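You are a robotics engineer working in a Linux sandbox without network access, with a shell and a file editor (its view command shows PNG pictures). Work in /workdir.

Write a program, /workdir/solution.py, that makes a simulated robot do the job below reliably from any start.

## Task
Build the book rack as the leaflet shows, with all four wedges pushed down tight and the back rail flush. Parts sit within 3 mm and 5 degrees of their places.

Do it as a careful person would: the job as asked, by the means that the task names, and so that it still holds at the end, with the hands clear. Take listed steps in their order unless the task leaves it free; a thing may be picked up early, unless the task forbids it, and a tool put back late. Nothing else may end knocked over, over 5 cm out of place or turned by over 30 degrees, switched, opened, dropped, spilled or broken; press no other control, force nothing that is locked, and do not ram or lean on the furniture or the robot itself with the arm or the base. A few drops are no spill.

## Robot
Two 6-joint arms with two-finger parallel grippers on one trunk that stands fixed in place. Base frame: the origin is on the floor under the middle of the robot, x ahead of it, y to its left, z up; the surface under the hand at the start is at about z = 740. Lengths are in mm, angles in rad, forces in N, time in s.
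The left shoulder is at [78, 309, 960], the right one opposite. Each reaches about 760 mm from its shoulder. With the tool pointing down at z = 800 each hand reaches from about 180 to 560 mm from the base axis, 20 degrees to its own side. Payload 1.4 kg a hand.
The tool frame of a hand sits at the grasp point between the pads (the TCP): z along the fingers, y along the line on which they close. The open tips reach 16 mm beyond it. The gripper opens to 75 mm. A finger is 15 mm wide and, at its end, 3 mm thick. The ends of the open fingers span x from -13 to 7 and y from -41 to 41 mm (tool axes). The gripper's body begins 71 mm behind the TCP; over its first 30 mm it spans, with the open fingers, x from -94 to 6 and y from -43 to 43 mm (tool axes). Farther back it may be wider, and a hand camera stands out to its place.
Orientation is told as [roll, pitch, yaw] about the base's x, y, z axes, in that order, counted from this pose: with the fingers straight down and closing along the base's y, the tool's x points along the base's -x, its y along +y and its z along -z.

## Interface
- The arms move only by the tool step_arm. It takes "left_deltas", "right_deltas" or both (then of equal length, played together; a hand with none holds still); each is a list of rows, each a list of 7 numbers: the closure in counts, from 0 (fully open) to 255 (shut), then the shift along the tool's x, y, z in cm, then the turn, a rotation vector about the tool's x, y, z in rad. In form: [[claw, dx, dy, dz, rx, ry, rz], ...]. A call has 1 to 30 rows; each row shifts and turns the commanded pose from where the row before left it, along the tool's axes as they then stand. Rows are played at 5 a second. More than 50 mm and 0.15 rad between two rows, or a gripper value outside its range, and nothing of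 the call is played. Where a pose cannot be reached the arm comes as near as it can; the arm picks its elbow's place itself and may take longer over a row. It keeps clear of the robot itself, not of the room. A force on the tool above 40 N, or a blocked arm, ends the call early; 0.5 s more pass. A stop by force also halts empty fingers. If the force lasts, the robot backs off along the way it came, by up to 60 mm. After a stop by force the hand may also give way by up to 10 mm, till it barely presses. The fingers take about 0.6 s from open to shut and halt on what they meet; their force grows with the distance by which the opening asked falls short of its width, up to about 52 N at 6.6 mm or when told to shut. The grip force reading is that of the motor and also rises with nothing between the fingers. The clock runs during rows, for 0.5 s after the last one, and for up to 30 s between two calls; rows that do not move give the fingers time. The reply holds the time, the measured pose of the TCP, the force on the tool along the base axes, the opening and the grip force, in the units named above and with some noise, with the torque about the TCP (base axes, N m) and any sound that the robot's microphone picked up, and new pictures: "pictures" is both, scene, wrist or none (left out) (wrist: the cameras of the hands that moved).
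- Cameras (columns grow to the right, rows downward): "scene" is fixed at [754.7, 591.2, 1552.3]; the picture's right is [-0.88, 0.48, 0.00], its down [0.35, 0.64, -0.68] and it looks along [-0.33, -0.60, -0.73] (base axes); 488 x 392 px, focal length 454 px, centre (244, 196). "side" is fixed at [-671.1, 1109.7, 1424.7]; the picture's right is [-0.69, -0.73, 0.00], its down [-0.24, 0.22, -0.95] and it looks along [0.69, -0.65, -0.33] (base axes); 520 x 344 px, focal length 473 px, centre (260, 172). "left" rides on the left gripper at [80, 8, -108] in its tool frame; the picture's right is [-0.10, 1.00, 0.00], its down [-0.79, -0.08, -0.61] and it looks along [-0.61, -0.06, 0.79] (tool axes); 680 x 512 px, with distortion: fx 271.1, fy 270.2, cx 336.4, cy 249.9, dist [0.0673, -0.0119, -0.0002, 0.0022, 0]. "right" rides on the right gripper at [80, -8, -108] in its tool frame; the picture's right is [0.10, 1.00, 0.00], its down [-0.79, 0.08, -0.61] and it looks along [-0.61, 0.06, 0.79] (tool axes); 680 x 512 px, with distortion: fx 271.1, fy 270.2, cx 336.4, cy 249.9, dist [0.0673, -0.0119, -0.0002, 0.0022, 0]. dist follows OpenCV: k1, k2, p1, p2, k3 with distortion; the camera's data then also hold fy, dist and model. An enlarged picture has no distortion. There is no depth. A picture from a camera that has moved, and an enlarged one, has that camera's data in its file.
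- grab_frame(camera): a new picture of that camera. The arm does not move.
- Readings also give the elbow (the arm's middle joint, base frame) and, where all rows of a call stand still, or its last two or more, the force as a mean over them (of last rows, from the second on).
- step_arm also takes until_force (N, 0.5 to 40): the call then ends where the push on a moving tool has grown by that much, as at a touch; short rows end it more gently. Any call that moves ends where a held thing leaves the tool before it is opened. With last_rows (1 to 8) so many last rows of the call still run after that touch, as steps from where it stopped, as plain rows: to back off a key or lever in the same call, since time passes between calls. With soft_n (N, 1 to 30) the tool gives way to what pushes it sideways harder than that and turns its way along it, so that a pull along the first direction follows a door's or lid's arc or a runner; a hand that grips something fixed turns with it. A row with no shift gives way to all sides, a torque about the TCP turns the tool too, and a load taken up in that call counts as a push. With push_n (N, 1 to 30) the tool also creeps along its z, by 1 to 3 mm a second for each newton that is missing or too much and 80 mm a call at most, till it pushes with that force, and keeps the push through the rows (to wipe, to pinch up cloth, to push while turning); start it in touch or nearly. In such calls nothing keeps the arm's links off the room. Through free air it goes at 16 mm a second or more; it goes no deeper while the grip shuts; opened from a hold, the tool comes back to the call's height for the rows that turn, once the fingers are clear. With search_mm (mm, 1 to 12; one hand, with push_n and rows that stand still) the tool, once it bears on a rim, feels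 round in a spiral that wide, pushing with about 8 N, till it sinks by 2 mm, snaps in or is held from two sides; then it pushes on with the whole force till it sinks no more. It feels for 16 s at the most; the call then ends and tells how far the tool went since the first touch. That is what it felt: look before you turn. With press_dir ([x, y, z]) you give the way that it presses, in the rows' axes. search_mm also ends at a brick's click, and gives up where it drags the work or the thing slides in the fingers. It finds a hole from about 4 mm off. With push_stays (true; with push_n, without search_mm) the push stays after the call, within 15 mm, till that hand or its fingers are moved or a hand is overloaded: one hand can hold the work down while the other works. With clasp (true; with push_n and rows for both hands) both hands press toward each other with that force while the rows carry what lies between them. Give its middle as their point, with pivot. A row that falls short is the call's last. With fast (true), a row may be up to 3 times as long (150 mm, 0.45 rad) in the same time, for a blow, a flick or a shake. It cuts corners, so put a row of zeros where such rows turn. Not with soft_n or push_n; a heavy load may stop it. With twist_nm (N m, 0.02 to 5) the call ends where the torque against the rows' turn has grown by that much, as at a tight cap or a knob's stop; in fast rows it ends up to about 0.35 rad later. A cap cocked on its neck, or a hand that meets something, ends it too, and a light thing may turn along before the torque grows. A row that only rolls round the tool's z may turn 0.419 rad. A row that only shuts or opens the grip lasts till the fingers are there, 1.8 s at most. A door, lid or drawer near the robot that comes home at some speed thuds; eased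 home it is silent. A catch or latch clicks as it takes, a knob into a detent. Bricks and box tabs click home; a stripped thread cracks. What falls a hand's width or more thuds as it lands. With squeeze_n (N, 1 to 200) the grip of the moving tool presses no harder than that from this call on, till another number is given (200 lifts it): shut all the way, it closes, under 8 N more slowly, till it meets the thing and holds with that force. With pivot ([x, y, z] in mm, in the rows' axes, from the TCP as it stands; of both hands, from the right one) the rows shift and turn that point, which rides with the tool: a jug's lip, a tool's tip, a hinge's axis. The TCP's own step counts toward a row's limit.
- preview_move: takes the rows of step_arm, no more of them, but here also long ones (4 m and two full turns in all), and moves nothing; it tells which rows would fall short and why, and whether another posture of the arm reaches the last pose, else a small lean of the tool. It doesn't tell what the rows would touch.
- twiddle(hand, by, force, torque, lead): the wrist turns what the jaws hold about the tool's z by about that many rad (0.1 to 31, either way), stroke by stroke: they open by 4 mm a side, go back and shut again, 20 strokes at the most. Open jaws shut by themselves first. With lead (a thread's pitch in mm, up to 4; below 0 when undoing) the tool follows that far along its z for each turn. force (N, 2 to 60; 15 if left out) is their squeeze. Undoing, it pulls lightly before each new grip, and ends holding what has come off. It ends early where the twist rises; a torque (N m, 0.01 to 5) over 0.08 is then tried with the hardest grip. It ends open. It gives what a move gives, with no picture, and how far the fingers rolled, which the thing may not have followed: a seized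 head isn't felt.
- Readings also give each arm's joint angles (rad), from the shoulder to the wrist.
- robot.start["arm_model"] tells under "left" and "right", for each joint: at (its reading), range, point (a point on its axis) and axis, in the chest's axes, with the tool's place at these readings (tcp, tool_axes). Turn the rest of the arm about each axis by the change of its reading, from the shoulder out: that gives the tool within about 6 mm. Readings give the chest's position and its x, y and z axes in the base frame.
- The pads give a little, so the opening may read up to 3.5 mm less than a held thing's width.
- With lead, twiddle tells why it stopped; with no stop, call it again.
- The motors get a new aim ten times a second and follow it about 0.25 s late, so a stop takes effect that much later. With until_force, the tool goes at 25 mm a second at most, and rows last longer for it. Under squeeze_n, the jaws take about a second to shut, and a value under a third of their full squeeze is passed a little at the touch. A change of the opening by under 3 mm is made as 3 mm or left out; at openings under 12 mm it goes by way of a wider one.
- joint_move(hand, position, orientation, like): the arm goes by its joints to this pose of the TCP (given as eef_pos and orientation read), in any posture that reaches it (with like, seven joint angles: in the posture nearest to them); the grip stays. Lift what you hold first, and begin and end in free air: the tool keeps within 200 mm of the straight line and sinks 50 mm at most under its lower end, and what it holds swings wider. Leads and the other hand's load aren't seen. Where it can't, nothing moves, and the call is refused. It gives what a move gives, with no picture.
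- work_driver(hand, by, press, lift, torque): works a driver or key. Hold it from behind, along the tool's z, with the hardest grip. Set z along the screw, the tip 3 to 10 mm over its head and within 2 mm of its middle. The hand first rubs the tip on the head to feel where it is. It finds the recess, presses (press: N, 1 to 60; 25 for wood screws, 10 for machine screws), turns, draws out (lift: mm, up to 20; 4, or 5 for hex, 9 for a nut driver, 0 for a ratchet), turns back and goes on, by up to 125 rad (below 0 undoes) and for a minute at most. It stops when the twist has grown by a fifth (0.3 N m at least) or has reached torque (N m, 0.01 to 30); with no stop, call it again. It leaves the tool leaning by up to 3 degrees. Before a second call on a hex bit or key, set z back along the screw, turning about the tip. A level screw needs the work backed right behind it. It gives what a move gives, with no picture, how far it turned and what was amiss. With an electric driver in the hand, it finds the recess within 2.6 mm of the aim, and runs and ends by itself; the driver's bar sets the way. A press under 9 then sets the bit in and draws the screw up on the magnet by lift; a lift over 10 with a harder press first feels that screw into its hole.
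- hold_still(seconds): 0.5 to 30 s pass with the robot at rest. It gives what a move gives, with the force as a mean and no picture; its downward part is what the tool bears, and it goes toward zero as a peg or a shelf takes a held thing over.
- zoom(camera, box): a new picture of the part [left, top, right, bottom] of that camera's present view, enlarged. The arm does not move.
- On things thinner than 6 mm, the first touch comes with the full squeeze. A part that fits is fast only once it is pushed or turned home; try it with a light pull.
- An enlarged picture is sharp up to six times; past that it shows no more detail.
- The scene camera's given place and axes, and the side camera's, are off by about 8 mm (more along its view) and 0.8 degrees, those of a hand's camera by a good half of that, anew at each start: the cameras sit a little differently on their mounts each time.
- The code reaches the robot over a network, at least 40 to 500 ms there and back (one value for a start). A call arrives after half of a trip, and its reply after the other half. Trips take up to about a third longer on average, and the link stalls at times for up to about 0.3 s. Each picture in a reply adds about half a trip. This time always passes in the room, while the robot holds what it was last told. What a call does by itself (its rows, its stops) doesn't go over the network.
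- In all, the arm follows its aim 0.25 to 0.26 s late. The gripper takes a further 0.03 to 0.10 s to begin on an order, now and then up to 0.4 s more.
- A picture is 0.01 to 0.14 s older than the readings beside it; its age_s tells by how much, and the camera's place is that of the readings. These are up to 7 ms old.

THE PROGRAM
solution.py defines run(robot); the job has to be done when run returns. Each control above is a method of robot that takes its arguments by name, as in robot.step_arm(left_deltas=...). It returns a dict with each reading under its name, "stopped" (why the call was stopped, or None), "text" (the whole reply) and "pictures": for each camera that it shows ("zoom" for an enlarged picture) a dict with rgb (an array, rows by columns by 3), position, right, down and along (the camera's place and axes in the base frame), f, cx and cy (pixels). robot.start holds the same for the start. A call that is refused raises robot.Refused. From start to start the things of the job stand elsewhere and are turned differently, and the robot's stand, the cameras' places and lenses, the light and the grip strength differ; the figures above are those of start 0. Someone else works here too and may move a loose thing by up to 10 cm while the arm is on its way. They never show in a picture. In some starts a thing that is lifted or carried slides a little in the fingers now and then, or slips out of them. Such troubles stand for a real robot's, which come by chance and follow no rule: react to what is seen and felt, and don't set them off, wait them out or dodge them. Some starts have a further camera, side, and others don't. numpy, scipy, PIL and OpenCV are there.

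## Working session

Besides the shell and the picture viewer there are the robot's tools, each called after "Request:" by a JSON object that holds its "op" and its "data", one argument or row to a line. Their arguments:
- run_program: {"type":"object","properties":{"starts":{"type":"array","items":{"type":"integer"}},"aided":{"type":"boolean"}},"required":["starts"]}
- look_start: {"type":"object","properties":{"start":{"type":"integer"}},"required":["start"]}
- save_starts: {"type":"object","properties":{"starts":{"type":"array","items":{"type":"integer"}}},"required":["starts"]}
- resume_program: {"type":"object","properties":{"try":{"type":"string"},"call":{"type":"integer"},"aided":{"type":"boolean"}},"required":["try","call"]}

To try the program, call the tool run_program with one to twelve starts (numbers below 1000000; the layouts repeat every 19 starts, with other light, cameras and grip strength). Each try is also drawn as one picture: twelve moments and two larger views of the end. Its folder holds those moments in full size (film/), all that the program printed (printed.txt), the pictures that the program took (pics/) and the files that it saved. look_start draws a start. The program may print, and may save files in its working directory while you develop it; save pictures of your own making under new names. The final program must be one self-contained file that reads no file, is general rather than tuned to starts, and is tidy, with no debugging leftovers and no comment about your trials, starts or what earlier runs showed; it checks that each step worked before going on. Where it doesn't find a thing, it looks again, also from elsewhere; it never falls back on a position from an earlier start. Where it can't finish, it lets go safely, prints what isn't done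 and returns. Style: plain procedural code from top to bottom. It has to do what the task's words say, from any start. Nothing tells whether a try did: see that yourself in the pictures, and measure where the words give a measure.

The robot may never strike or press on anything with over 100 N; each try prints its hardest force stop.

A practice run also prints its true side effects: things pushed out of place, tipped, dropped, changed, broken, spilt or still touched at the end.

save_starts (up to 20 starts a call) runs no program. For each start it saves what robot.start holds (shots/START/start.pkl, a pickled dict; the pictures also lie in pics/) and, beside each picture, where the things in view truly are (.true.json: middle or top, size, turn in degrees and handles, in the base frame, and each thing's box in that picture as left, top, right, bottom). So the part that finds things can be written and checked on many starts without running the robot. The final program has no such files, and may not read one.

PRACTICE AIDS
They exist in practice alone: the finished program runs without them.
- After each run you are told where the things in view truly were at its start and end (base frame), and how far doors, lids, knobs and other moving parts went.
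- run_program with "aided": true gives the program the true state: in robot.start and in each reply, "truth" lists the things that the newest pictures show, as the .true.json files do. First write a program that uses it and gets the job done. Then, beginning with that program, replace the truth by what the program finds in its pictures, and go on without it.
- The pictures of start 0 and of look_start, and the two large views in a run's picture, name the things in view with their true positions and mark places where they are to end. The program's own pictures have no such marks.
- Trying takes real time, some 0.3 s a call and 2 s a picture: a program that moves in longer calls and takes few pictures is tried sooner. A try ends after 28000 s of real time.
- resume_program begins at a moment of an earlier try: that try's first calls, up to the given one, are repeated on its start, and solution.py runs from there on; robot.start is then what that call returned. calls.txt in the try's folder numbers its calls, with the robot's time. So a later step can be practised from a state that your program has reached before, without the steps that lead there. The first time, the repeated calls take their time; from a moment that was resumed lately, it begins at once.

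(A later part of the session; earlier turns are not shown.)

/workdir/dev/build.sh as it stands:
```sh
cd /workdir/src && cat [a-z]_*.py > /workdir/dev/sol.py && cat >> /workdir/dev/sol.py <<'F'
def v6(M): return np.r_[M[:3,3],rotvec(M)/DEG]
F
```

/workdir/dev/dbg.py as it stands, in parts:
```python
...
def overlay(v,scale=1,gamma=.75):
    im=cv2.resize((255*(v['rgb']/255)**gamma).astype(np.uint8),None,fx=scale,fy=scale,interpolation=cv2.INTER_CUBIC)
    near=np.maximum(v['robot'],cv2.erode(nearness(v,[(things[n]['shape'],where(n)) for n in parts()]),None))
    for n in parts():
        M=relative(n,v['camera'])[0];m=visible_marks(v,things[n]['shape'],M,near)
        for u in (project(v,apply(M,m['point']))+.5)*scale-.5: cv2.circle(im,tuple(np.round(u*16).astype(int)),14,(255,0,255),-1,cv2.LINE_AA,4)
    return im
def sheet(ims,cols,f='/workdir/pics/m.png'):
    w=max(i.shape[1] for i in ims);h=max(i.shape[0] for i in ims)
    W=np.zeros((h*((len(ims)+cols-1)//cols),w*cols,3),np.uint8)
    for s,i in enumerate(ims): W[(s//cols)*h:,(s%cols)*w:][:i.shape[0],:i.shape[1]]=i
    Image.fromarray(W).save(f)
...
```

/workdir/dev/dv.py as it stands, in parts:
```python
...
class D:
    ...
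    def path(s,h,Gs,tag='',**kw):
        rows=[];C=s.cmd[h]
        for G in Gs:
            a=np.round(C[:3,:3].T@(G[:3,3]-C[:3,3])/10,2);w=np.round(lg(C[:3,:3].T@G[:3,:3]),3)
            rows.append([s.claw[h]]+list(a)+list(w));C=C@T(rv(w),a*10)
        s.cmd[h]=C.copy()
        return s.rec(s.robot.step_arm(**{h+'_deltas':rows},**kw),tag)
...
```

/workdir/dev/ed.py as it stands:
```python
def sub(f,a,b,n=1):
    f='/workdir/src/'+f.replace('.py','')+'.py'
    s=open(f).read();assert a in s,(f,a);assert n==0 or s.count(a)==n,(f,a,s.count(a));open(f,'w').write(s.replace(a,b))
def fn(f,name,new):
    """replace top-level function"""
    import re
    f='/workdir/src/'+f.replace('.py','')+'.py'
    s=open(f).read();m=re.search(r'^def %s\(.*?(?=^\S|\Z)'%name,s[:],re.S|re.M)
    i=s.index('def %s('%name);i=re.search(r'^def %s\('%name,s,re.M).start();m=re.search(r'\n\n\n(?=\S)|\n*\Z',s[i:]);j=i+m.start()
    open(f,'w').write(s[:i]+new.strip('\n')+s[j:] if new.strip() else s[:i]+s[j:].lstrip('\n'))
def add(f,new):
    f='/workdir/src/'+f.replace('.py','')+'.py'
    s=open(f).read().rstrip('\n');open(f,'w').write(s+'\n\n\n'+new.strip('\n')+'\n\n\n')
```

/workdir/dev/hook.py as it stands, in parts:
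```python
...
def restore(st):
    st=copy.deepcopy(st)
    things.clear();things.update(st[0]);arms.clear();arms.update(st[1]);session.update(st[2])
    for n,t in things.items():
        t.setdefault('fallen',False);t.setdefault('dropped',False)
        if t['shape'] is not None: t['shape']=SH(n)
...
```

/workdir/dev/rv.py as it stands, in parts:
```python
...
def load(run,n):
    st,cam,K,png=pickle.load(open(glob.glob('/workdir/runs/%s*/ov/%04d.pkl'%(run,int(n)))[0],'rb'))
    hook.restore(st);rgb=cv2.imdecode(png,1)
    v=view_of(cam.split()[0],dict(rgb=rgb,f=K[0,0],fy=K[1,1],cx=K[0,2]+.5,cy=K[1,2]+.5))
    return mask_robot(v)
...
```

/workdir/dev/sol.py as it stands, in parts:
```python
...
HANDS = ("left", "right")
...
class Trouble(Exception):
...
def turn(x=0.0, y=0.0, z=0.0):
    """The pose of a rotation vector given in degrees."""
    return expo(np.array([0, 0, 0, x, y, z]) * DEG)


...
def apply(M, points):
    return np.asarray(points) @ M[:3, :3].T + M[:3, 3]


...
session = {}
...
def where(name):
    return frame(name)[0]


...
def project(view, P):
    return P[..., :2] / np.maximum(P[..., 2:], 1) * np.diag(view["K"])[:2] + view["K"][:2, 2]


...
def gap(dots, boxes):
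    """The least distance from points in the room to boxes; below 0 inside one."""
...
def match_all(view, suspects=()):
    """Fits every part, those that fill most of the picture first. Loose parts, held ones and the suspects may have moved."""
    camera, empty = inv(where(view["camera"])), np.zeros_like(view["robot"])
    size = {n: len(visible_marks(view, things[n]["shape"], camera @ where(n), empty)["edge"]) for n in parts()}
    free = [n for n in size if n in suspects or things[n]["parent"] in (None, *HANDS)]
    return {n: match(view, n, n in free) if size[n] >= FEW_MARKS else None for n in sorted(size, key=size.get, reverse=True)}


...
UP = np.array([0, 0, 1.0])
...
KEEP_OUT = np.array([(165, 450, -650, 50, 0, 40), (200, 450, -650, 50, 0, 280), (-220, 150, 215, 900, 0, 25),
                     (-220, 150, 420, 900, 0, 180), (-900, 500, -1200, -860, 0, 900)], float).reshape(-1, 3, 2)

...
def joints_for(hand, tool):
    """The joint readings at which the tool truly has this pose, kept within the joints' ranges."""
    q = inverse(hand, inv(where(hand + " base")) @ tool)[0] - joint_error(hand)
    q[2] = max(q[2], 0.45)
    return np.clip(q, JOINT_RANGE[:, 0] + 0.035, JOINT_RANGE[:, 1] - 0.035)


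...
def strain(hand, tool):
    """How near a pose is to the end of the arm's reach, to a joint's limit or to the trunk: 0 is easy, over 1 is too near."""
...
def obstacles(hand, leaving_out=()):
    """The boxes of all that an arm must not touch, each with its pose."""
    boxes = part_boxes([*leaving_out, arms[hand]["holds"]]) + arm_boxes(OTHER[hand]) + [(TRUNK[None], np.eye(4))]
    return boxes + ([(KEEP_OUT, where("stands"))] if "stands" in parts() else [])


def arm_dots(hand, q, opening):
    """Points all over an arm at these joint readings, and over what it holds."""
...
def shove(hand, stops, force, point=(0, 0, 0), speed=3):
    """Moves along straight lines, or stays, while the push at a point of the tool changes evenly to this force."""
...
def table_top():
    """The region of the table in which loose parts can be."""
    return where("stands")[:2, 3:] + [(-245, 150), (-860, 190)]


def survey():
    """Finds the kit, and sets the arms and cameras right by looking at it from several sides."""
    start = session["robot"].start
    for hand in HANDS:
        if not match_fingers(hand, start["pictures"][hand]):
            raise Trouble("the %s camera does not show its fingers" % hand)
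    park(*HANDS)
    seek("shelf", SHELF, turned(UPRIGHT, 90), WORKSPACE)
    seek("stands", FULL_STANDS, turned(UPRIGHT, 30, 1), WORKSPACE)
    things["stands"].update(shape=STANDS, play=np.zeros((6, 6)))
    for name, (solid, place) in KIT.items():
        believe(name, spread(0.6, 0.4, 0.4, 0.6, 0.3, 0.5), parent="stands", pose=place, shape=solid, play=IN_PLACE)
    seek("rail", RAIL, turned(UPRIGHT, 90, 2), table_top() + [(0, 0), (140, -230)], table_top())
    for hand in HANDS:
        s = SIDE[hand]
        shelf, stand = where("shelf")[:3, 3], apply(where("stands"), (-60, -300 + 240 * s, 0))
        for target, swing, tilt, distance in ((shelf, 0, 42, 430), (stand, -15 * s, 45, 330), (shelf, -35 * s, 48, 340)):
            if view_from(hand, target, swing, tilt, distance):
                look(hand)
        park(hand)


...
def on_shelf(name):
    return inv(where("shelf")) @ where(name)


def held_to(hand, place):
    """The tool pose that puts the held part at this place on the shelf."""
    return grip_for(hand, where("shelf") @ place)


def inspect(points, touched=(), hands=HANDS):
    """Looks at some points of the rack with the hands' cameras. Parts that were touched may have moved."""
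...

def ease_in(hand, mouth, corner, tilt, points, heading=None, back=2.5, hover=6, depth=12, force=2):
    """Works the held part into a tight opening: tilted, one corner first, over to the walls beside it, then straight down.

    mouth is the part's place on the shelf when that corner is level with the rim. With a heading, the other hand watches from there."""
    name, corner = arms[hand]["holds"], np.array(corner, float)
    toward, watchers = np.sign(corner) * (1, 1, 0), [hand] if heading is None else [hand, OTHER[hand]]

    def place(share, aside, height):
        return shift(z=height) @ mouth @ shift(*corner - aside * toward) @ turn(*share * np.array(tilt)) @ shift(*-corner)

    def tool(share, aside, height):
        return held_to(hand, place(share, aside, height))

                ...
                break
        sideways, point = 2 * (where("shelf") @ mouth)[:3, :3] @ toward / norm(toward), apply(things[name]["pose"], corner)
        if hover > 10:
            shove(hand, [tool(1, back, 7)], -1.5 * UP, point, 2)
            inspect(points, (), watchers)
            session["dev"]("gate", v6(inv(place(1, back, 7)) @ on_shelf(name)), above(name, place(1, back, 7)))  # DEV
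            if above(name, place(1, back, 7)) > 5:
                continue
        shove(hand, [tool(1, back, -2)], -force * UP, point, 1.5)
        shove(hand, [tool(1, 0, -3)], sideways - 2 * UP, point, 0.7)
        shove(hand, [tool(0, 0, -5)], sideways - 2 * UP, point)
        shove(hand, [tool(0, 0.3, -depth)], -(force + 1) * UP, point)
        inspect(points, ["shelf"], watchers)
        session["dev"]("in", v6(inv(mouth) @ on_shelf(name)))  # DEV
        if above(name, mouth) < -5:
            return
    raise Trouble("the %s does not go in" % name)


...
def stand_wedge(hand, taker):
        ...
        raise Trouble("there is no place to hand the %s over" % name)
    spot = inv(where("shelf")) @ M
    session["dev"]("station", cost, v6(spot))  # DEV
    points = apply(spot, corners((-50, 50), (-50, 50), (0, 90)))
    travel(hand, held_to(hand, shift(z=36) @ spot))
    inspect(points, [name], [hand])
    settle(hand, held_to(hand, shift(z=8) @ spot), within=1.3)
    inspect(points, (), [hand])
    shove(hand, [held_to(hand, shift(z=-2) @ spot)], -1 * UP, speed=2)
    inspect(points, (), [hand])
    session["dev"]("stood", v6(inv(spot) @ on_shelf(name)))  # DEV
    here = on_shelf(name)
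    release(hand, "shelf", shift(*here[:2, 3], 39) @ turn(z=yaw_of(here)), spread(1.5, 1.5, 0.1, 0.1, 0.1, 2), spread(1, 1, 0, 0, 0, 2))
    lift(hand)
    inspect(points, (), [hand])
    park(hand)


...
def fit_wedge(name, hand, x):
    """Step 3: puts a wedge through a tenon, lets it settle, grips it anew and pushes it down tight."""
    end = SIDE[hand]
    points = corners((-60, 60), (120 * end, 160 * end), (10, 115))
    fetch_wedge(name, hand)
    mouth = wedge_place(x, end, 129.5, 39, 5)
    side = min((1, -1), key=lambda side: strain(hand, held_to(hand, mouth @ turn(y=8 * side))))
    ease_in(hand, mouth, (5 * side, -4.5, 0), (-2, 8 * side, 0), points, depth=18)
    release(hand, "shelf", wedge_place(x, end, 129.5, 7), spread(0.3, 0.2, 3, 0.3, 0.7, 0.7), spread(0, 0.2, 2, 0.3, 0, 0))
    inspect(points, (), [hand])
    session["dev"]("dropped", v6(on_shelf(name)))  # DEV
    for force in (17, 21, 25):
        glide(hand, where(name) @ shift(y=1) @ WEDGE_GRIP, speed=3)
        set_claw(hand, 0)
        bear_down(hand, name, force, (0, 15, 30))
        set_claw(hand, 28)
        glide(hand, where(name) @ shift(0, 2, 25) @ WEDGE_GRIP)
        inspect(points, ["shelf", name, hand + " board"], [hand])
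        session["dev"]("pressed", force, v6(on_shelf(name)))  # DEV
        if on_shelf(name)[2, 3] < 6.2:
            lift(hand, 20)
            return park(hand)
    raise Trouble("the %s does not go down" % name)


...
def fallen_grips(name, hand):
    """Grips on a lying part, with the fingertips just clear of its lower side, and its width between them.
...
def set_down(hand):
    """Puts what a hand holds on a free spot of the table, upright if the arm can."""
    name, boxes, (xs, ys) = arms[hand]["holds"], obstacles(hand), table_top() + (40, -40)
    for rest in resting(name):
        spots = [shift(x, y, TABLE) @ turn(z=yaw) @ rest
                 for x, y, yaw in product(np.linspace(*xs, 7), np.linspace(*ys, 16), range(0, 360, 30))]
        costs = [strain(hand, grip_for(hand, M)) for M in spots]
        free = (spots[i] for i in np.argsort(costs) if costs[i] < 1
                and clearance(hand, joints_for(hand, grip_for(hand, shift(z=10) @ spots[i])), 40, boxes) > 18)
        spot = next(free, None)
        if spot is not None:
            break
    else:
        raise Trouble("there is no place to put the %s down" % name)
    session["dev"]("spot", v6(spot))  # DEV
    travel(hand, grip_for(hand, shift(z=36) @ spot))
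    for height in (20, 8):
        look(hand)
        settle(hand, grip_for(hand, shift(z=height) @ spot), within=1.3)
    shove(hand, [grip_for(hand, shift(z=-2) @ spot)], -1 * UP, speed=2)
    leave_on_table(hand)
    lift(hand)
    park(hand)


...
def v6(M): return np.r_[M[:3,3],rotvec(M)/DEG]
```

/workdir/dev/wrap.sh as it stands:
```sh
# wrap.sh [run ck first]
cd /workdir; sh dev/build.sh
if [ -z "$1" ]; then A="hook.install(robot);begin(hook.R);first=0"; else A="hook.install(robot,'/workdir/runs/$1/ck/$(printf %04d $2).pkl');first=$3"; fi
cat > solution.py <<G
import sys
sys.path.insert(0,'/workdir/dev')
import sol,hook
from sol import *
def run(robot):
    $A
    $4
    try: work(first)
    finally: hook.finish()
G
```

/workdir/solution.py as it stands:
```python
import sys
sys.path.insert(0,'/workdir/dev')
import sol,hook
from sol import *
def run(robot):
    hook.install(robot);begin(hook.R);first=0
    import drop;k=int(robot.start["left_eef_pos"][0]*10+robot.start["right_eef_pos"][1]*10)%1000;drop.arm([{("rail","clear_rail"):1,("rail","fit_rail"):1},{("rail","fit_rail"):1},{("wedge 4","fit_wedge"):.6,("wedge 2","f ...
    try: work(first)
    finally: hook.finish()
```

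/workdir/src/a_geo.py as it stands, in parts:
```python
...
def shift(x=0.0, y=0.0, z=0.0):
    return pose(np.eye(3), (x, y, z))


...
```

View /workdir/pics/m.png

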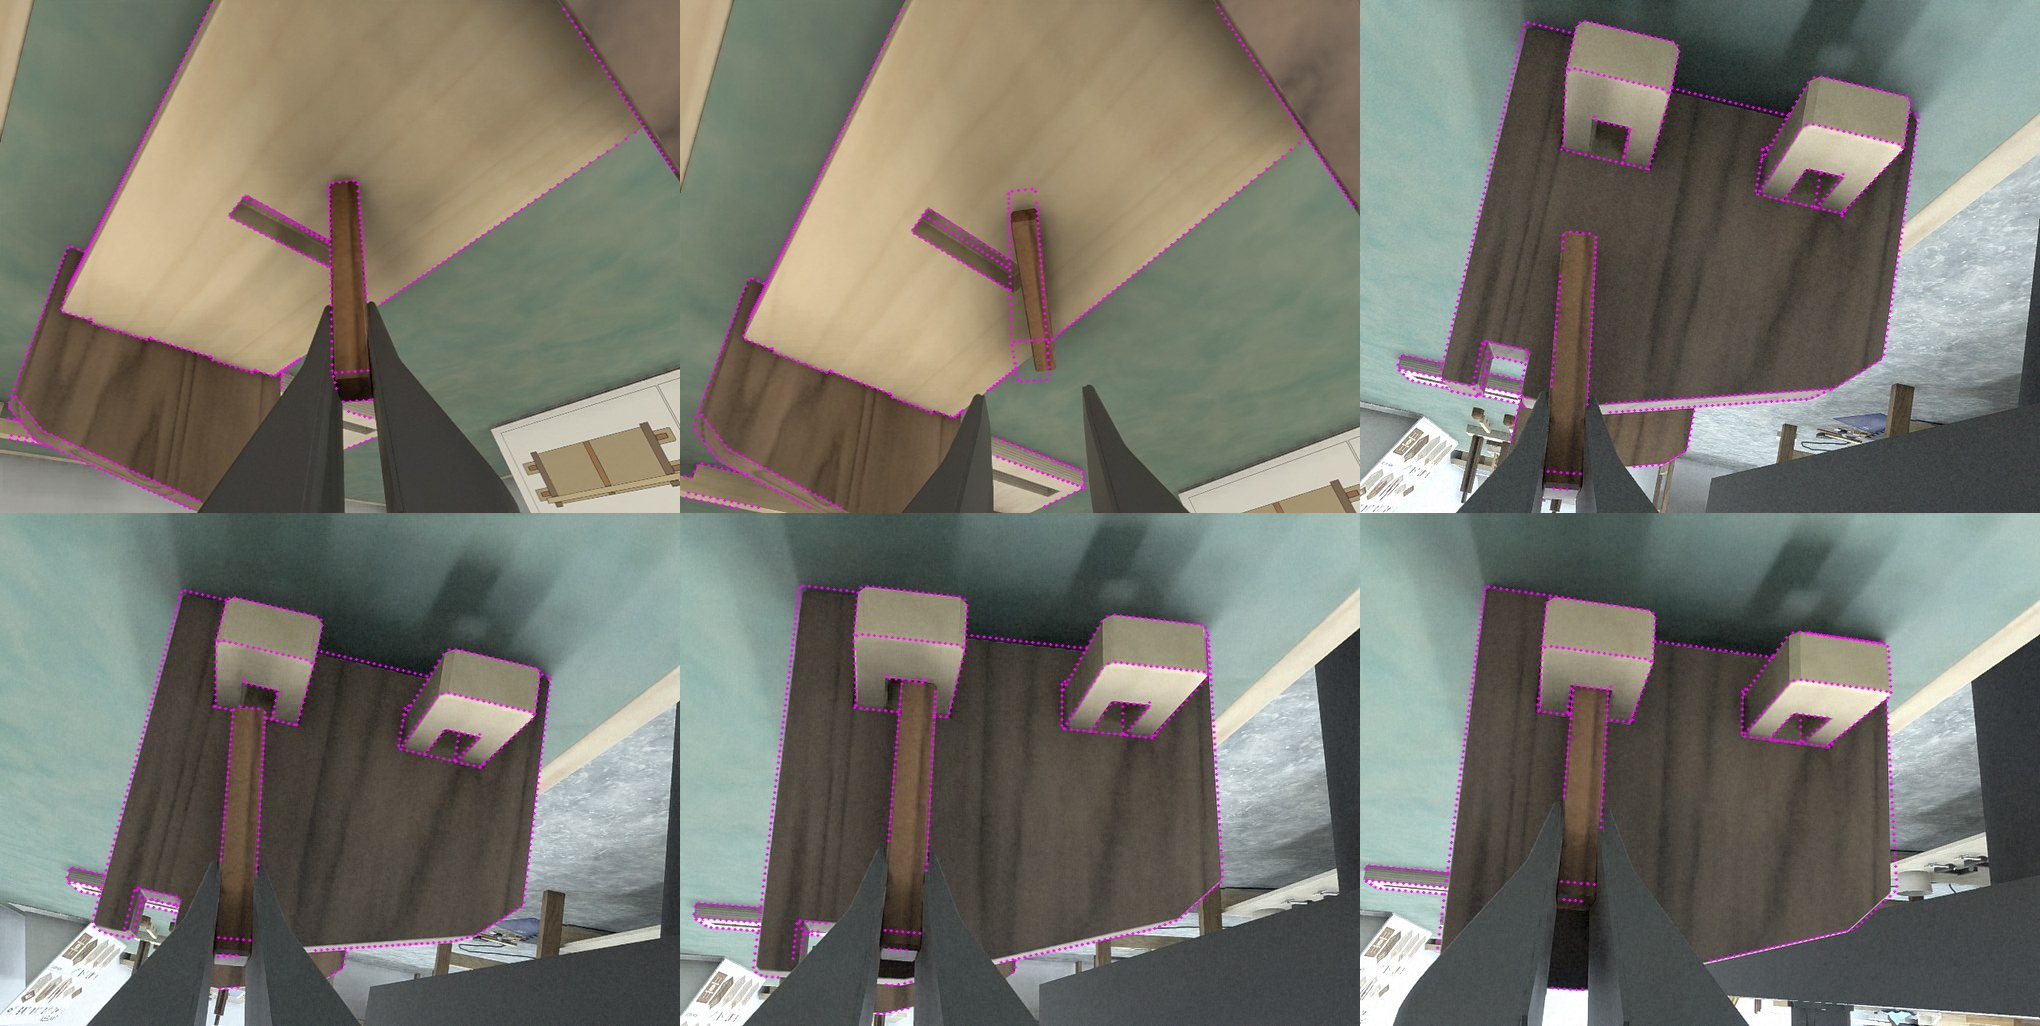

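```bash
cd /workdir; for r in runs/028_* runs/032_* runs/033_* runs/039_*; do grep -a 'station\|stood' $r/dev.txt | cut -d' ' -f3- | tr -d '[]' | awk -v r=${r#runs/} 'BEGIN{printf r} /station/{printf "  | y%d yaw%d:",$4,$8} /stood/{printf " %.1f %.1f z%.1f",$2,$3,$4} END{print ""}'; done | grep '|'; cat > /tmp/a.py <<'E'
import glob,re,numpy as np,collections
n=collections.defaultdict(list)
for r in sorted(glob.glob('/workdir/runs/028_*')+glob.glob('/workdir/runs/03[239]_*')):
    cur=None;c=0;o=[]
    for l in open(r+'/dev.txt'):
        w=l.split()
        if len(w)>3 and w[2]=='grip': cur=w[3]+(w[4] if w[3]=='wedge' else '')
        if len(w)>3 and w[2]=='in' and cur!='left' and cur!='right':
            v=[float(x) for x in l.split('[')[1].split(']')[0].split()]
            n[cur].append(v[2]<-5)
            if v[2]>-5: o.append((cur,*np.round(v[:3]).astype(int).tolist()))
    if o and '144' not in r: print(r[-12:],o[:8])
print({k:(sum(v),len(v)) for k,v in n.items()})
E
python3 /tmp/a.py
```

```text
028_start100  | y30 yaw45: 0.5 0.8 z-0.9  | y30 yaw45: 0.5 3.9 z-0.5
028_start102  | y-60 yaw60: 1.7 4.0 z-0.5  | y-60 yaw0: -3.2 2.0 z0.1
028_start104  | y-30 yaw45: 0.9 2.2 z-0.7  | y-30 yaw15: -0.5 3.4 z-0.4
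028_start112  | y30 yaw45: -1.6 1.6 z-0.4  | y-30 yaw45: -0.4 2.6 z-0.2
028_start113  | y-60 yaw0: -1.6 3.1 z-0.1  | y-60 yaw0: -1.1 1.8 z0.2
028_start115  | y-60 yaw0: -1.1 3.3 z-0.1  | y-60 yaw0: -0.6 2.5 z0.1
028_start116  | y-30 yaw45: 0.6 2.1 z-0.6  | y-30 yaw45: -0.0 2.2 z-0.4
028_start117  | y-60 yaw45: -0.3 2.8 z-0.3  | y-60 yaw0: -2.0 1.8 z0.0
028_start120  | y30 yaw45: 0.3 -0.4 z-0.0  | y30 yaw45: -0.3 1.7 z0.1
032_start121  | y-60 yaw60: 1.6 3.1 z-0.1  | y-60 yaw60: 1.7 5.6 z-0.0
032_start122  | y30 yaw45: -1.4 2.1 z-0.5
032_start123  | y-60 yaw45: 0.2 3.2 z0.0  | y-60 yaw45: -0.4 3.8 z0.0
032_start124  | y30 yaw45: 0.0 2.8 z-0.2  | y30 yaw45: -0.2 3.7 z-0.3
032_start125  | y-60 yaw0: -3.8 4.0 z-0.5  | y-60 yaw0: -2.1 3.4 z-0.6
032_start126  | y30 yaw45: 0.0 1.2 z-0.8  | y30 yaw45: -1.0 2.9 z-1.0
032_start127  | y-60 yaw15: -1.3 0.6 z-0.4
032_start128  | y-30 yaw15: -2.3 3.7 z0.2  | y-30 yaw15: -1.7 4.5 z0.1
032_start129  | y-60 yaw60: 2.9 1.9 z-0.1  | y-60 yaw0: -2.4 2.2 z0.4
033_start130  | y30 yaw60: 1.3 3.0 z-0.9
033_start131  | y30 yaw45: -0.1 2.4 z-1.2  | y30 yaw45: -0.1 1.9 z-1.1
033_start132  | y-60 yaw60: 0.5 2.0 z-0.6  | y-60 yaw60: 1.6 1.0 z-0.6
033_start133  | y30 yaw45: 1.2 2.4 z-0.3
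033_start134  | y-60 yaw45: 0.9 3.2 z-0.6  | y-60 yaw0: -1.7 2.7 z-0.4
033_start135  | y30 yaw45: 0.6 1.5 z1.2  | y30 yaw45: 0.5 1.8 z0.1
033_start136  | y-60 yaw45: 1.0 3.3 z-0.4  | y-60 yaw0: 0.1 3.0 z2.0
033_start139  | y30 yaw45: -0.0 4.2 z0.0  | y30 yaw45: 1.2 3.4 z0.1
033_start140  | y-60 yaw0: -0.4 -0.0 z0.1  | y-60 yaw60: 0.5 2.8 z-0.2  | y-60 yaw0: -1.4 1.6 z0.1
033_start141  | y30 yaw45: 0.4 3.6 z-1.2
039_start122  | y30 yaw45: 1.0 1.9 z-0.5
039_start123  | y-60 yaw45: 0.4 4.3 z-0.0  | y-60 yaw45: 0.2 5.6 z0.2
039_start124  | y30 yaw45: 0.7 0.8 z2.0
039_start125  | y-60 yaw60: 1.1 2.9 z-1.0  | y-60 yaw0: -1.4 2.1 z-0.5
039_start126  | y30 yaw45: -1.1 3.3 z0.3  | y30 yaw45: 1.2 4.2 z-0.9
039_start128  | y30 yaw45: -0.0 3.0 z-0.4  | y30 yaw45: -0.5 2.3 z-0.4
039_start129  | y-60 yaw45: 0.2 2.9 z0.3  | y-60 yaw0: -0.7 1.8 z0.5
039_start130  | y30 yaw45:  | y-30 yaw-45: 1.7 1.0 z0.5
039_start131  | y-30 yaw45: 0.8 2.2 z-1.0  | y-30 yaw45: 0.3 3.3 z-0.9
039_start144  | y-60 yaw60: 0.5 2.4 z-0.5  | y-60 yaw60: 0.8 2.6 z-0.3
028_start112 [('rail', -11, -1, 9)]
028_start113 [('rail', -11, -2, 9)]
028_start115 [('rail', 1, 0, 1), ('rail', 2, 0, 1), ('rail', 2, 1, 1), ('rail', 0, 1, 0), ('rail', 1, 0, -3), ('rail', 2, -1, 3), ('rail', 2, -1, 2), ('rail', 2, -1, 2)]
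028_start116 [('rail', -2, -1, 4)]
028_start117 [('wedge4', 4, 0, 0), ('rail', -3, 0, 4), ('rail', 0, 5, 2)]
028_start120 [('rail', -6, -1, 9)]
033_start130 [('wedge4', 3, 0, 0)]
033_start133 [('divider', 0, -3, 0)]
033_start134 [('wedge3', 3, -3, -2), ('wedge1', -2, -1, 0)]
{'wedge4': (37, 53), 'wedge3': (37, 38), 'wedge2': (35, 35), 'wedge1': (35, 36), 'divider': (35, 36), 'rail': (41, 65)}
```

```bash
cd /workdir; sh dev/build.sh; grep -a 'DROP\|CHECK.*trouble' runs/039_start1{21,27,31}/dev.txt | cut -c1-120; cat > /tmp/a.py <<'E'
import sys,pickle,glob;sys.path.insert(0,'/workdir/dev')
import numpy as np;np.set_printoptions(precision=1,suppress=True,linewidth=200)
import sol,hook,dbg,rv
from sol import *
for r in ('039_start121','039_start127','039_start131'):
    hook.restore(pickle.load(open(sorted(glob.glob('/workdir/runs/%s/ck/*.pkl'%r))[-1],'rb')))
    print(r,v6(inv(where('stands'))@where('rail')),v6(where('stands')))
    for hand in HANDS:
        gs,w=fallen_grips('rail',hand);B=obstacles(hand,['rail']);o=[]
        for yaw in (0,180):
          for g,c in gs:
            M=where('rail')@turn(z=yaw)@g;s=strain(hand,M)
            if s<1 and M[2,2]<0:
                d=arm_dots(hand,joints_for(hand,M),42)
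                o.append((round(min(gap(d,B),d[:,2].min()-730),1),round(s,1),np.argmin([gap(d,[b]) for b in B])-len(B),g[1,3].round(),M[:3,2].round(1)))
        for x in sorted(o,key=lambda a:-a[0])[:3]: print(' ',hand,*x)
ims=[]
for r,k in (('039_start127',-1),('039_start121',-1)):
    fs=sorted(glob.glob('/workdir/runs/%s/ov/*.pkl'%r))
    for f in fs[::-1]:
        if pickle.load(open(f,'rb'))[1]=='right camera': break
    v=rv.load(r,f[-8:-4]);match_all(v);im=dbg.overlay(v)
    for y,c in ((-878,(255,0,0)),(-900,(255,255,0)),(-930,(0,255,255))):
        U=project(v,apply(inv(where(v['camera']))@where('stands'),[(x,y,0) for x in range(-260,400,20)]))
        for u in U: cv2.circle(im,tuple(u.astype(int)),1,c,-1)
    ims.append(im)
dbg.sheet(ims,2)
E
python3 /tmp/a.py
```

```text
runs/039_start121/dev.txt:28 75 DROP rail [335.03 -25.98 921.03  -2.32   9.95  20.39]
runs/039_start121/dev.txt:31 82 CHECKPOINT trouble real 121
runs/039_start121/dev.txt:69 210 CHECKPOINT trouble real 258
runs/039_start121/dev.txt:102 316 CHECKPOINT trouble real 364
runs/039_start121/dev.txt:137 430 CHECKPOINT trouble real 490
runs/039_start127/dev.txt:34 90 DROP rail [ 407.7  -425.69  894.69   -8.18   -7.18  -89.54]
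runs/039_start127/dev.txt:37 96 CHECKPOINT trouble real 133
runs/039_start127/dev.txt:67 175 CHECKPOINT trouble real 220
runs/039_start127/dev.txt:80 201 CHECKPOINT trouble real 244
runs/039_start127/dev.txt:93 228 CHECKPOINT trouble real 268
runs/039_start131/dev.txt:422 923 DROP rail [ 459.28 -429.75  926.31   -8.32   -6.94  -88.34]
runs/039_start131/dev.txt:425 928 CHECKPOINT trouble real 1151
runs/039_start131/dev.txt:433 941 CHECKPOINT trouble real 1163
runs/039_start131/dev.txt:439 951 CHECKPOINT trouble real 1175
runs/039_start131/dev.txt:445 961 CHECKPOINT trouble real 1186
039_start121 [-144.31  226.02   -1.55   -5.37  -12.27   -1.8 ] [507.83 458.27 740.28  -0.07  -0.12   0.06]
  left -12.0 0 -1 -7.0 [ 0.2  0.3 -0.9]
  left -12.0 0 -1 -7.0 [ 0.2  0.3 -0.9]
  left -12.0 0 -1 -7.0 [ 0.2  0.3 -0.9]
039_start127 [ -96.98 -829.36    5.78  -67.89  -70.74  -67.81] [501.97 306.77 740.13  -0.01  -0.06   0.42]
  right -34.1 0 -1 125.0 [ 0.4  0.  -0.9]
  right -34.3 0.3 -1 87.0 [ 0.2  0.  -1. ]
  right -34.8 0 -1 122.0 [ 0.6  0.  -0.8]
039_start131 [ -84.4  -816.12    7.12  -67.08  -69.01  -67.25] [554.02 296.59 740.27  -0.04  -0.05  -0.5 ]
  right -23.0 0.7 -1 125.0 [ 0.4  0.  -0.9]
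  right -24.1 0 -1 122.0 [ 0.6  0.  -0.8]
  right -25.1 0.7 -1 57.0 [ 0.2  0.  -1. ]
```

View /workdir/pics/m.png

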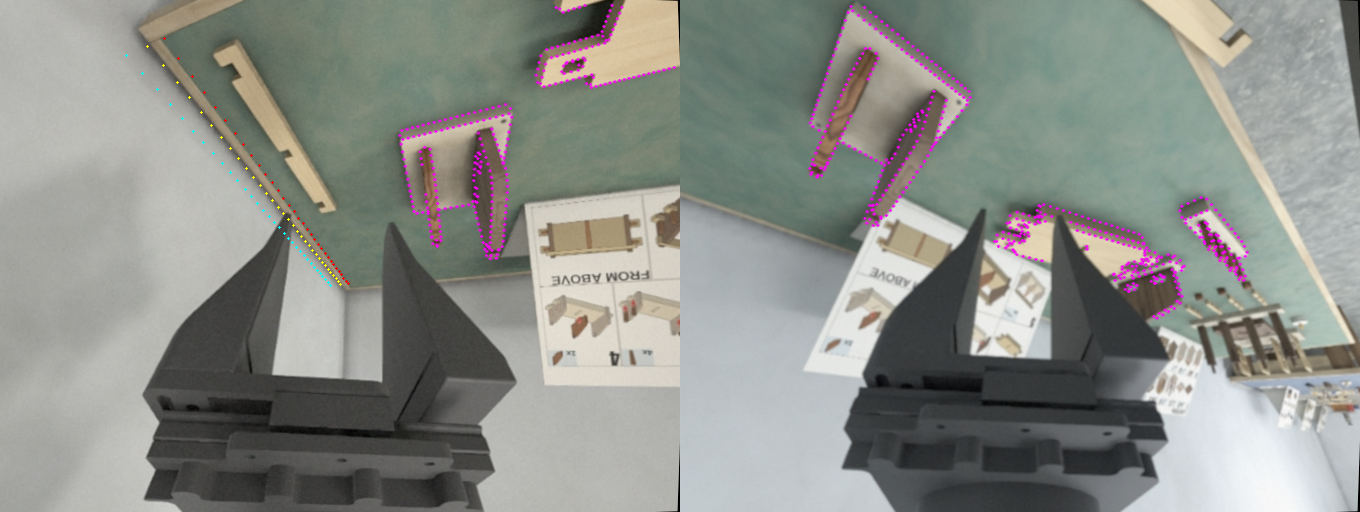

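```bash
cd /workdir; cat > /tmp/e.py <<'E'
import sys;sys.path.insert(0,'/workdir/dev')
from ed import *
sub('e_motion','(-900, 500, -1200, -860, 0, 900)','(-900, 500, -1200, -895, 0, 900)')
sub('f_steps','[(-245, 150), (-860, 190)]','[(-275, 150), (-875, 190)]')
sub('f_steps','table_top() + [(0, 0), (140, -230)]','table_top() + [(30, 0), (155, -230)]')
sub('i_run','table_top() + (40, -40)','table_top() + (70, -40)')
sub('h_steps','''    shove(hand, [held_to(hand, shift(z=-2) @ spot)], -1 * UP, speed=2)
    inspect(points, (), [hand])
    session["dev"]("stood", v6(inv(spot) @ on_shelf(name)))  # DEV
    here = on_shelf(name)
''','''    for force in (1, 1.7, 2.4):
        shove(hand, [held_to(hand, shift(z=-2) @ spot)], -force * UP, speed=2)
        inspect(points, (), [hand])
        session["dev"]("stood", v6(inv(spot) @ on_shelf(name)))  # DEV
        here = on_shelf(name)
        if here[2, 3] < 39.4:
            break
''')
sub('h_steps','heading=None, back=2.5, hover=6, depth=12, force=2):','heading=None, back=2.5, hover=6, depth=12, force=2, wall=False):')
sub('h_steps','''With a heading, the other hand watches from there."""''','''With a heading, the other hand watches from there.
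    Where a wall stands over the opening, the part goes down along it."""''')
sub('h_steps','''        shove(hand, [tool(1, back, -2)], -force * UP, point, 1.5)
        shove(hand, [tool(1, 0, -3)], sideways - 2 * UP, point, 0.7)
''','''        aside = np.array([back, -1 if wall else back, 0])
        if wall:
            shove(hand, [tool(1, aside, hover)], 0 * UP, point, 1.5)
        shove(hand, [tool(1, aside, -2)], -force * UP, point, 1.5)
        shove(hand, [tool(1, 0, -3)], sideways - 2 * UP, point, 0.7)
''')
sub('h_steps','points, depth=18)','points, depth=18, wall=True)')
E
python3 /tmp/e.py; grep -a 'CHECK' runs/039_start144/dev.txt | head -6; sh dev/wrap.sh 039_start144 129 5 'sol.STEPS[7:]=[]'
```

```text
19 58 CHECKPOINT find the kit real 83
40 112 CHECKPOINT clear the rail away real 167
57 155 CHECKPOINT set the shelf in place real 216
93 243 CHECKPOINT fit the left end board real 314
129 327 CHECKPOINT fit the right end board real 423
213 533 CHECKPOINT trouble real 697
```

Request:
{"op": "resume_program", "data": {
  "try": "039_start144",
  "call": 129
}}

```text
start 144: the program ran to its end; ended at 634 s after 116 calls; force stops 0; side effects: none; picture: runs/040_start144/film.png
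truly, at the start (base frame, mm): maple shelf middle [508.0, 88.0, 759.0], turned -101.0 degrees; walnut end board middle [515.0, 355.0, 806.0], turned -90.0 degrees; walnut end board middle [515.0, -215.0, 806.0], turned -90.0 degrees; cherry wedge middle [340.0, 360.0, 782.0], turned -90.0 degrees; cherry wedge middle [340.0, 310.0, 782.0], turned -90.0 degrees; cherry wedge middle [340.0, 260.0, 782.0], turned -90.0 degrees; cherry wedge middle [340.0, 210.0, 782.0], turned -90.0 degrees; cherry divider middle [515.0, -285.0, 793.0], turned -90.0 degrees; notched back rail middle [364.0, 11.0, 754.0], turned 86.0 degrees; cherry cap middle [370.0, 590.0, 749.0], turned -90.0 degrees
truly, at the end (base frame, mm): maple shelf middle [348.0, -19.0, 759.0], turned -91.0 degrees; walnut end board middle [351.0, 99.0, 800.0], turned -91.0 degrees; walnut end board middle [346.0, -136.0, 800.0], turned -91.0 degrees; cherry wedge middle [377.0, -152.0, 783.0], turned -91.0 degrees; cherry wedge middle [313.0, -151.0, 783.0], turned 89.0 degrees; cherry wedge middle [340.0, 260.0, 782.0], turned -90.0 degrees; cherry wedge middle [340.0, 210.0, 782.0], turned -90.0 degrees; cherry divider middle [515.0, -285.0, 793.0], turned -90.0 degrees; notched back rail middle [417.0, -379.0, 754.0], turned 0.0 degrees; cherry cap middle [370.0, 590.0, 749.0], turned -90.0 degrees; notched strip middle [370.0, 700.0, 748.0], turned -90.0 degrees; grooved post middle [370.0, 830.0, 826.0], turned 180.0 degrees; notched strip middle [425.0, 700.0, 748.0], turned -90.0 degrees
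The book rack is built.
calls 245 pics 26 t 633.4 real 559
```

```bash
cd /workdir; grep -v ' see \| settle ' runs/040_start144/dev.txt | cut -c1-120
```

```text
129 0 grip wedge 4 0.0 left 180
135 344 grasp error [ 1.22  1.08  0.43 -0.22  0.22  0.2 ]
136 346 closed 9.1 [ 1.27  0.78  0.33 -0.11  0.22  0.2 ]
138 350 station 0.0 [  0. -60.  39.   0.   0.  60.]
146 375 stood [ 1.54  1.97 -0.52  0.34 -0.32 -0.27]
152 395 grip wedge 4 0.0 right 0
158 412 grasp error [-0.28 -0.   -1.19  0.03  0.05  0.2 ]
159 414 closed 9.1 [-0.73 -0.14 -0.79 -0.07  0.07  0.2 ]
166 442 hover [ 0.78  0.93  1.4   0.72 -0.05 -0.39]
172 454 in [  0.26   3.66 -22.02   1.01  -0.54   1.21]
175 458 dropped [  32.17 -129.52    6.24   -0.38    6.06 -179.77]
179 466 bear 17 [1.1, 0.1, 10.9]
184 474 pressed 17 [  32.08 -129.54    4.64   -0.4     5.57 -179.64]
186 483 CHECKPOINT fit the right back wedge real 415
186 483 grip wedge 3 0.0 left 180
194 504 grasp error [-1.39  1.75 -0.01 -0.39 -0.29  0.37]
195 506 closed 9.1 [-1.44  0.68 -0.03 -0.13 -0.31  0.33]
197 510 station 0.0 [ -0. -60.  39.   0.  -0.   0.]
206 540 stood [-1.83  2.47  0.09  0.26  0.42  0.35]
212 558 grip wedge 3 0.24 right 180
218 573 grasp error [ 0.46  0.33  0.41 -0.2   0.26  0.2 ]
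219 575 closed 9.1 [ 0.59  0.15  0.28 -0.21  0.26  0.2 ]
225 591 hover [ 0.65  0.07 -0.53 -0.34 -0.58 -0.32]
231 603 in [  0.12   3.74 -19.79   0.34   0.17  -0.38]
234 608 dropped [ -31.97 -129.45    6.33   -0.57   -6.12  179.81]
238 616 bear 17 [2.0, 0.8, 8.6]
243 624 pressed 17 [ -31.92 -129.37    4.56    0.81    6.36 -179.72]
245 633 CHECKPOINT fit the right front wedge real 559
```

```bash
cd /workdir; sh dev/wrap.sh; cat > dev/sum.py <<'E'
"""sum.py batch...: compact summary of logged runs"""
import glob,sys,re,numpy as np
for r in sorted(sum([glob.glob('/workdir/runs/%s_*'%a) for a in sys.argv[1:]],[])):
    o=[];cur=''
    for l in open(r+'/dev.txt',errors='replace'):
        w=l.split()
        if len(w)<3: continue
        k=w[2];v=[float(x) for x in re.findall(r'-?\d+\.?\d*',l.split('[',1)[1])] if '[' in l and k not in('SHORT','settle') else []
        if k=='grip': cur=w[3][0]+(w[4] if w[3]=='wedge' else 'b' if w[4]=='board' else '')
        if k=='in' and cur not in('lb','rb') and v[2]>-5: o.append('%s-miss(%.0f,%.0f,%.0f)@%s'%(cur,*v[:3],w[0]))
        if k=='in' and cur in('lb','rb'): o.append('%s%.0f'%(cur,abs(v[1])))
        if k=='stood': o.append('s%.1f'%v[2])
        if k=='pressed' and w[3]!='17': o.append('%s-press%s'%(cur,w[3]))
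        if k=='gate' and v[-1]>5: o.append('gate%.0f'%v[-1])
        if k=='grasp' and max(map(abs,v[:3]))>3: o.append('%s-grasp%s'%(cur,v[:3]))
        if k=='notches' and w[3]=='after': o.append('sq(%.1f,%.1f)'%(float(w[4]),float(w[5])))
        if k=='rail': o.append('flush%.1f'%v[-1])
        if k=='dragged': o.append('drag')
        if k in('TROUBLE','SOUND','SHORT','DROP'): o.append('<%s %s>'%(w[0],' '.join(w[3:])[:60]))
    print(r.split('/')[-1],*o)
E
python3 dev/sum.py 033 | cut -c1-260
```

```text
033_start130 drag lb151 rb153 s-0.9 w4-miss(3,-0,-0)@191 sq(117.5,117.6) flush0.8
033_start131 drag lb152 rb152 s-1.2 s-1.1 sq(117.4,117.5) flush1.1
033_start132 drag lb149 rb155 s-0.6 s-0.6 sq(117.7,117.7) flush0.9
033_start133 drag lb145 rb156 s-0.3 d-miss(-0,-3,-0)@334 sq(117.6,117.6) gate11 flush1.8
033_start134 drag lb149 rb155 s-0.6 s-0.4 w3-miss(3,-3,-2)@241 w1-miss(-2,-1,-0)@322 sq(117.6,117.3) flush0.8
033_start135 drag lb152 rb155 s1.2 s0.1 sq(117.6,117.7) flush1.1
033_start136 s-grasp[0.01, -4.01, 2.13] drag lb-grasp[-1.16, 0.07, -3.38] lb150 rb151 s-0.4 s2.0 sq(117.3,117.6) flush0.7
033_start137 <35 the right hand was stopped: stopped in row 9 (right hand): t> <64 no hand can reach the rail> <74 no hand can reach the rail> <84 no hand can reach the rail>
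033_start138 <24 the rail is not where it was> <44 the rail is not where it was> <64 the rail is not where it was> <84 the rail is not where it was>
033_start139 drag lb153 rb154 s0.0 s0.1 sq(117.4,117.9) flush0.8
033_start140 <28 the right hand was stopped: stopped in row 7 (right hand): t> drag lb151 rb149 s0.1 s-0.2 s0.1 sq(117.5,117.7) flush1.3
033_start141 drag lb146 rb148 s-1.2 sq(117.5,117.7) flush1.3
```

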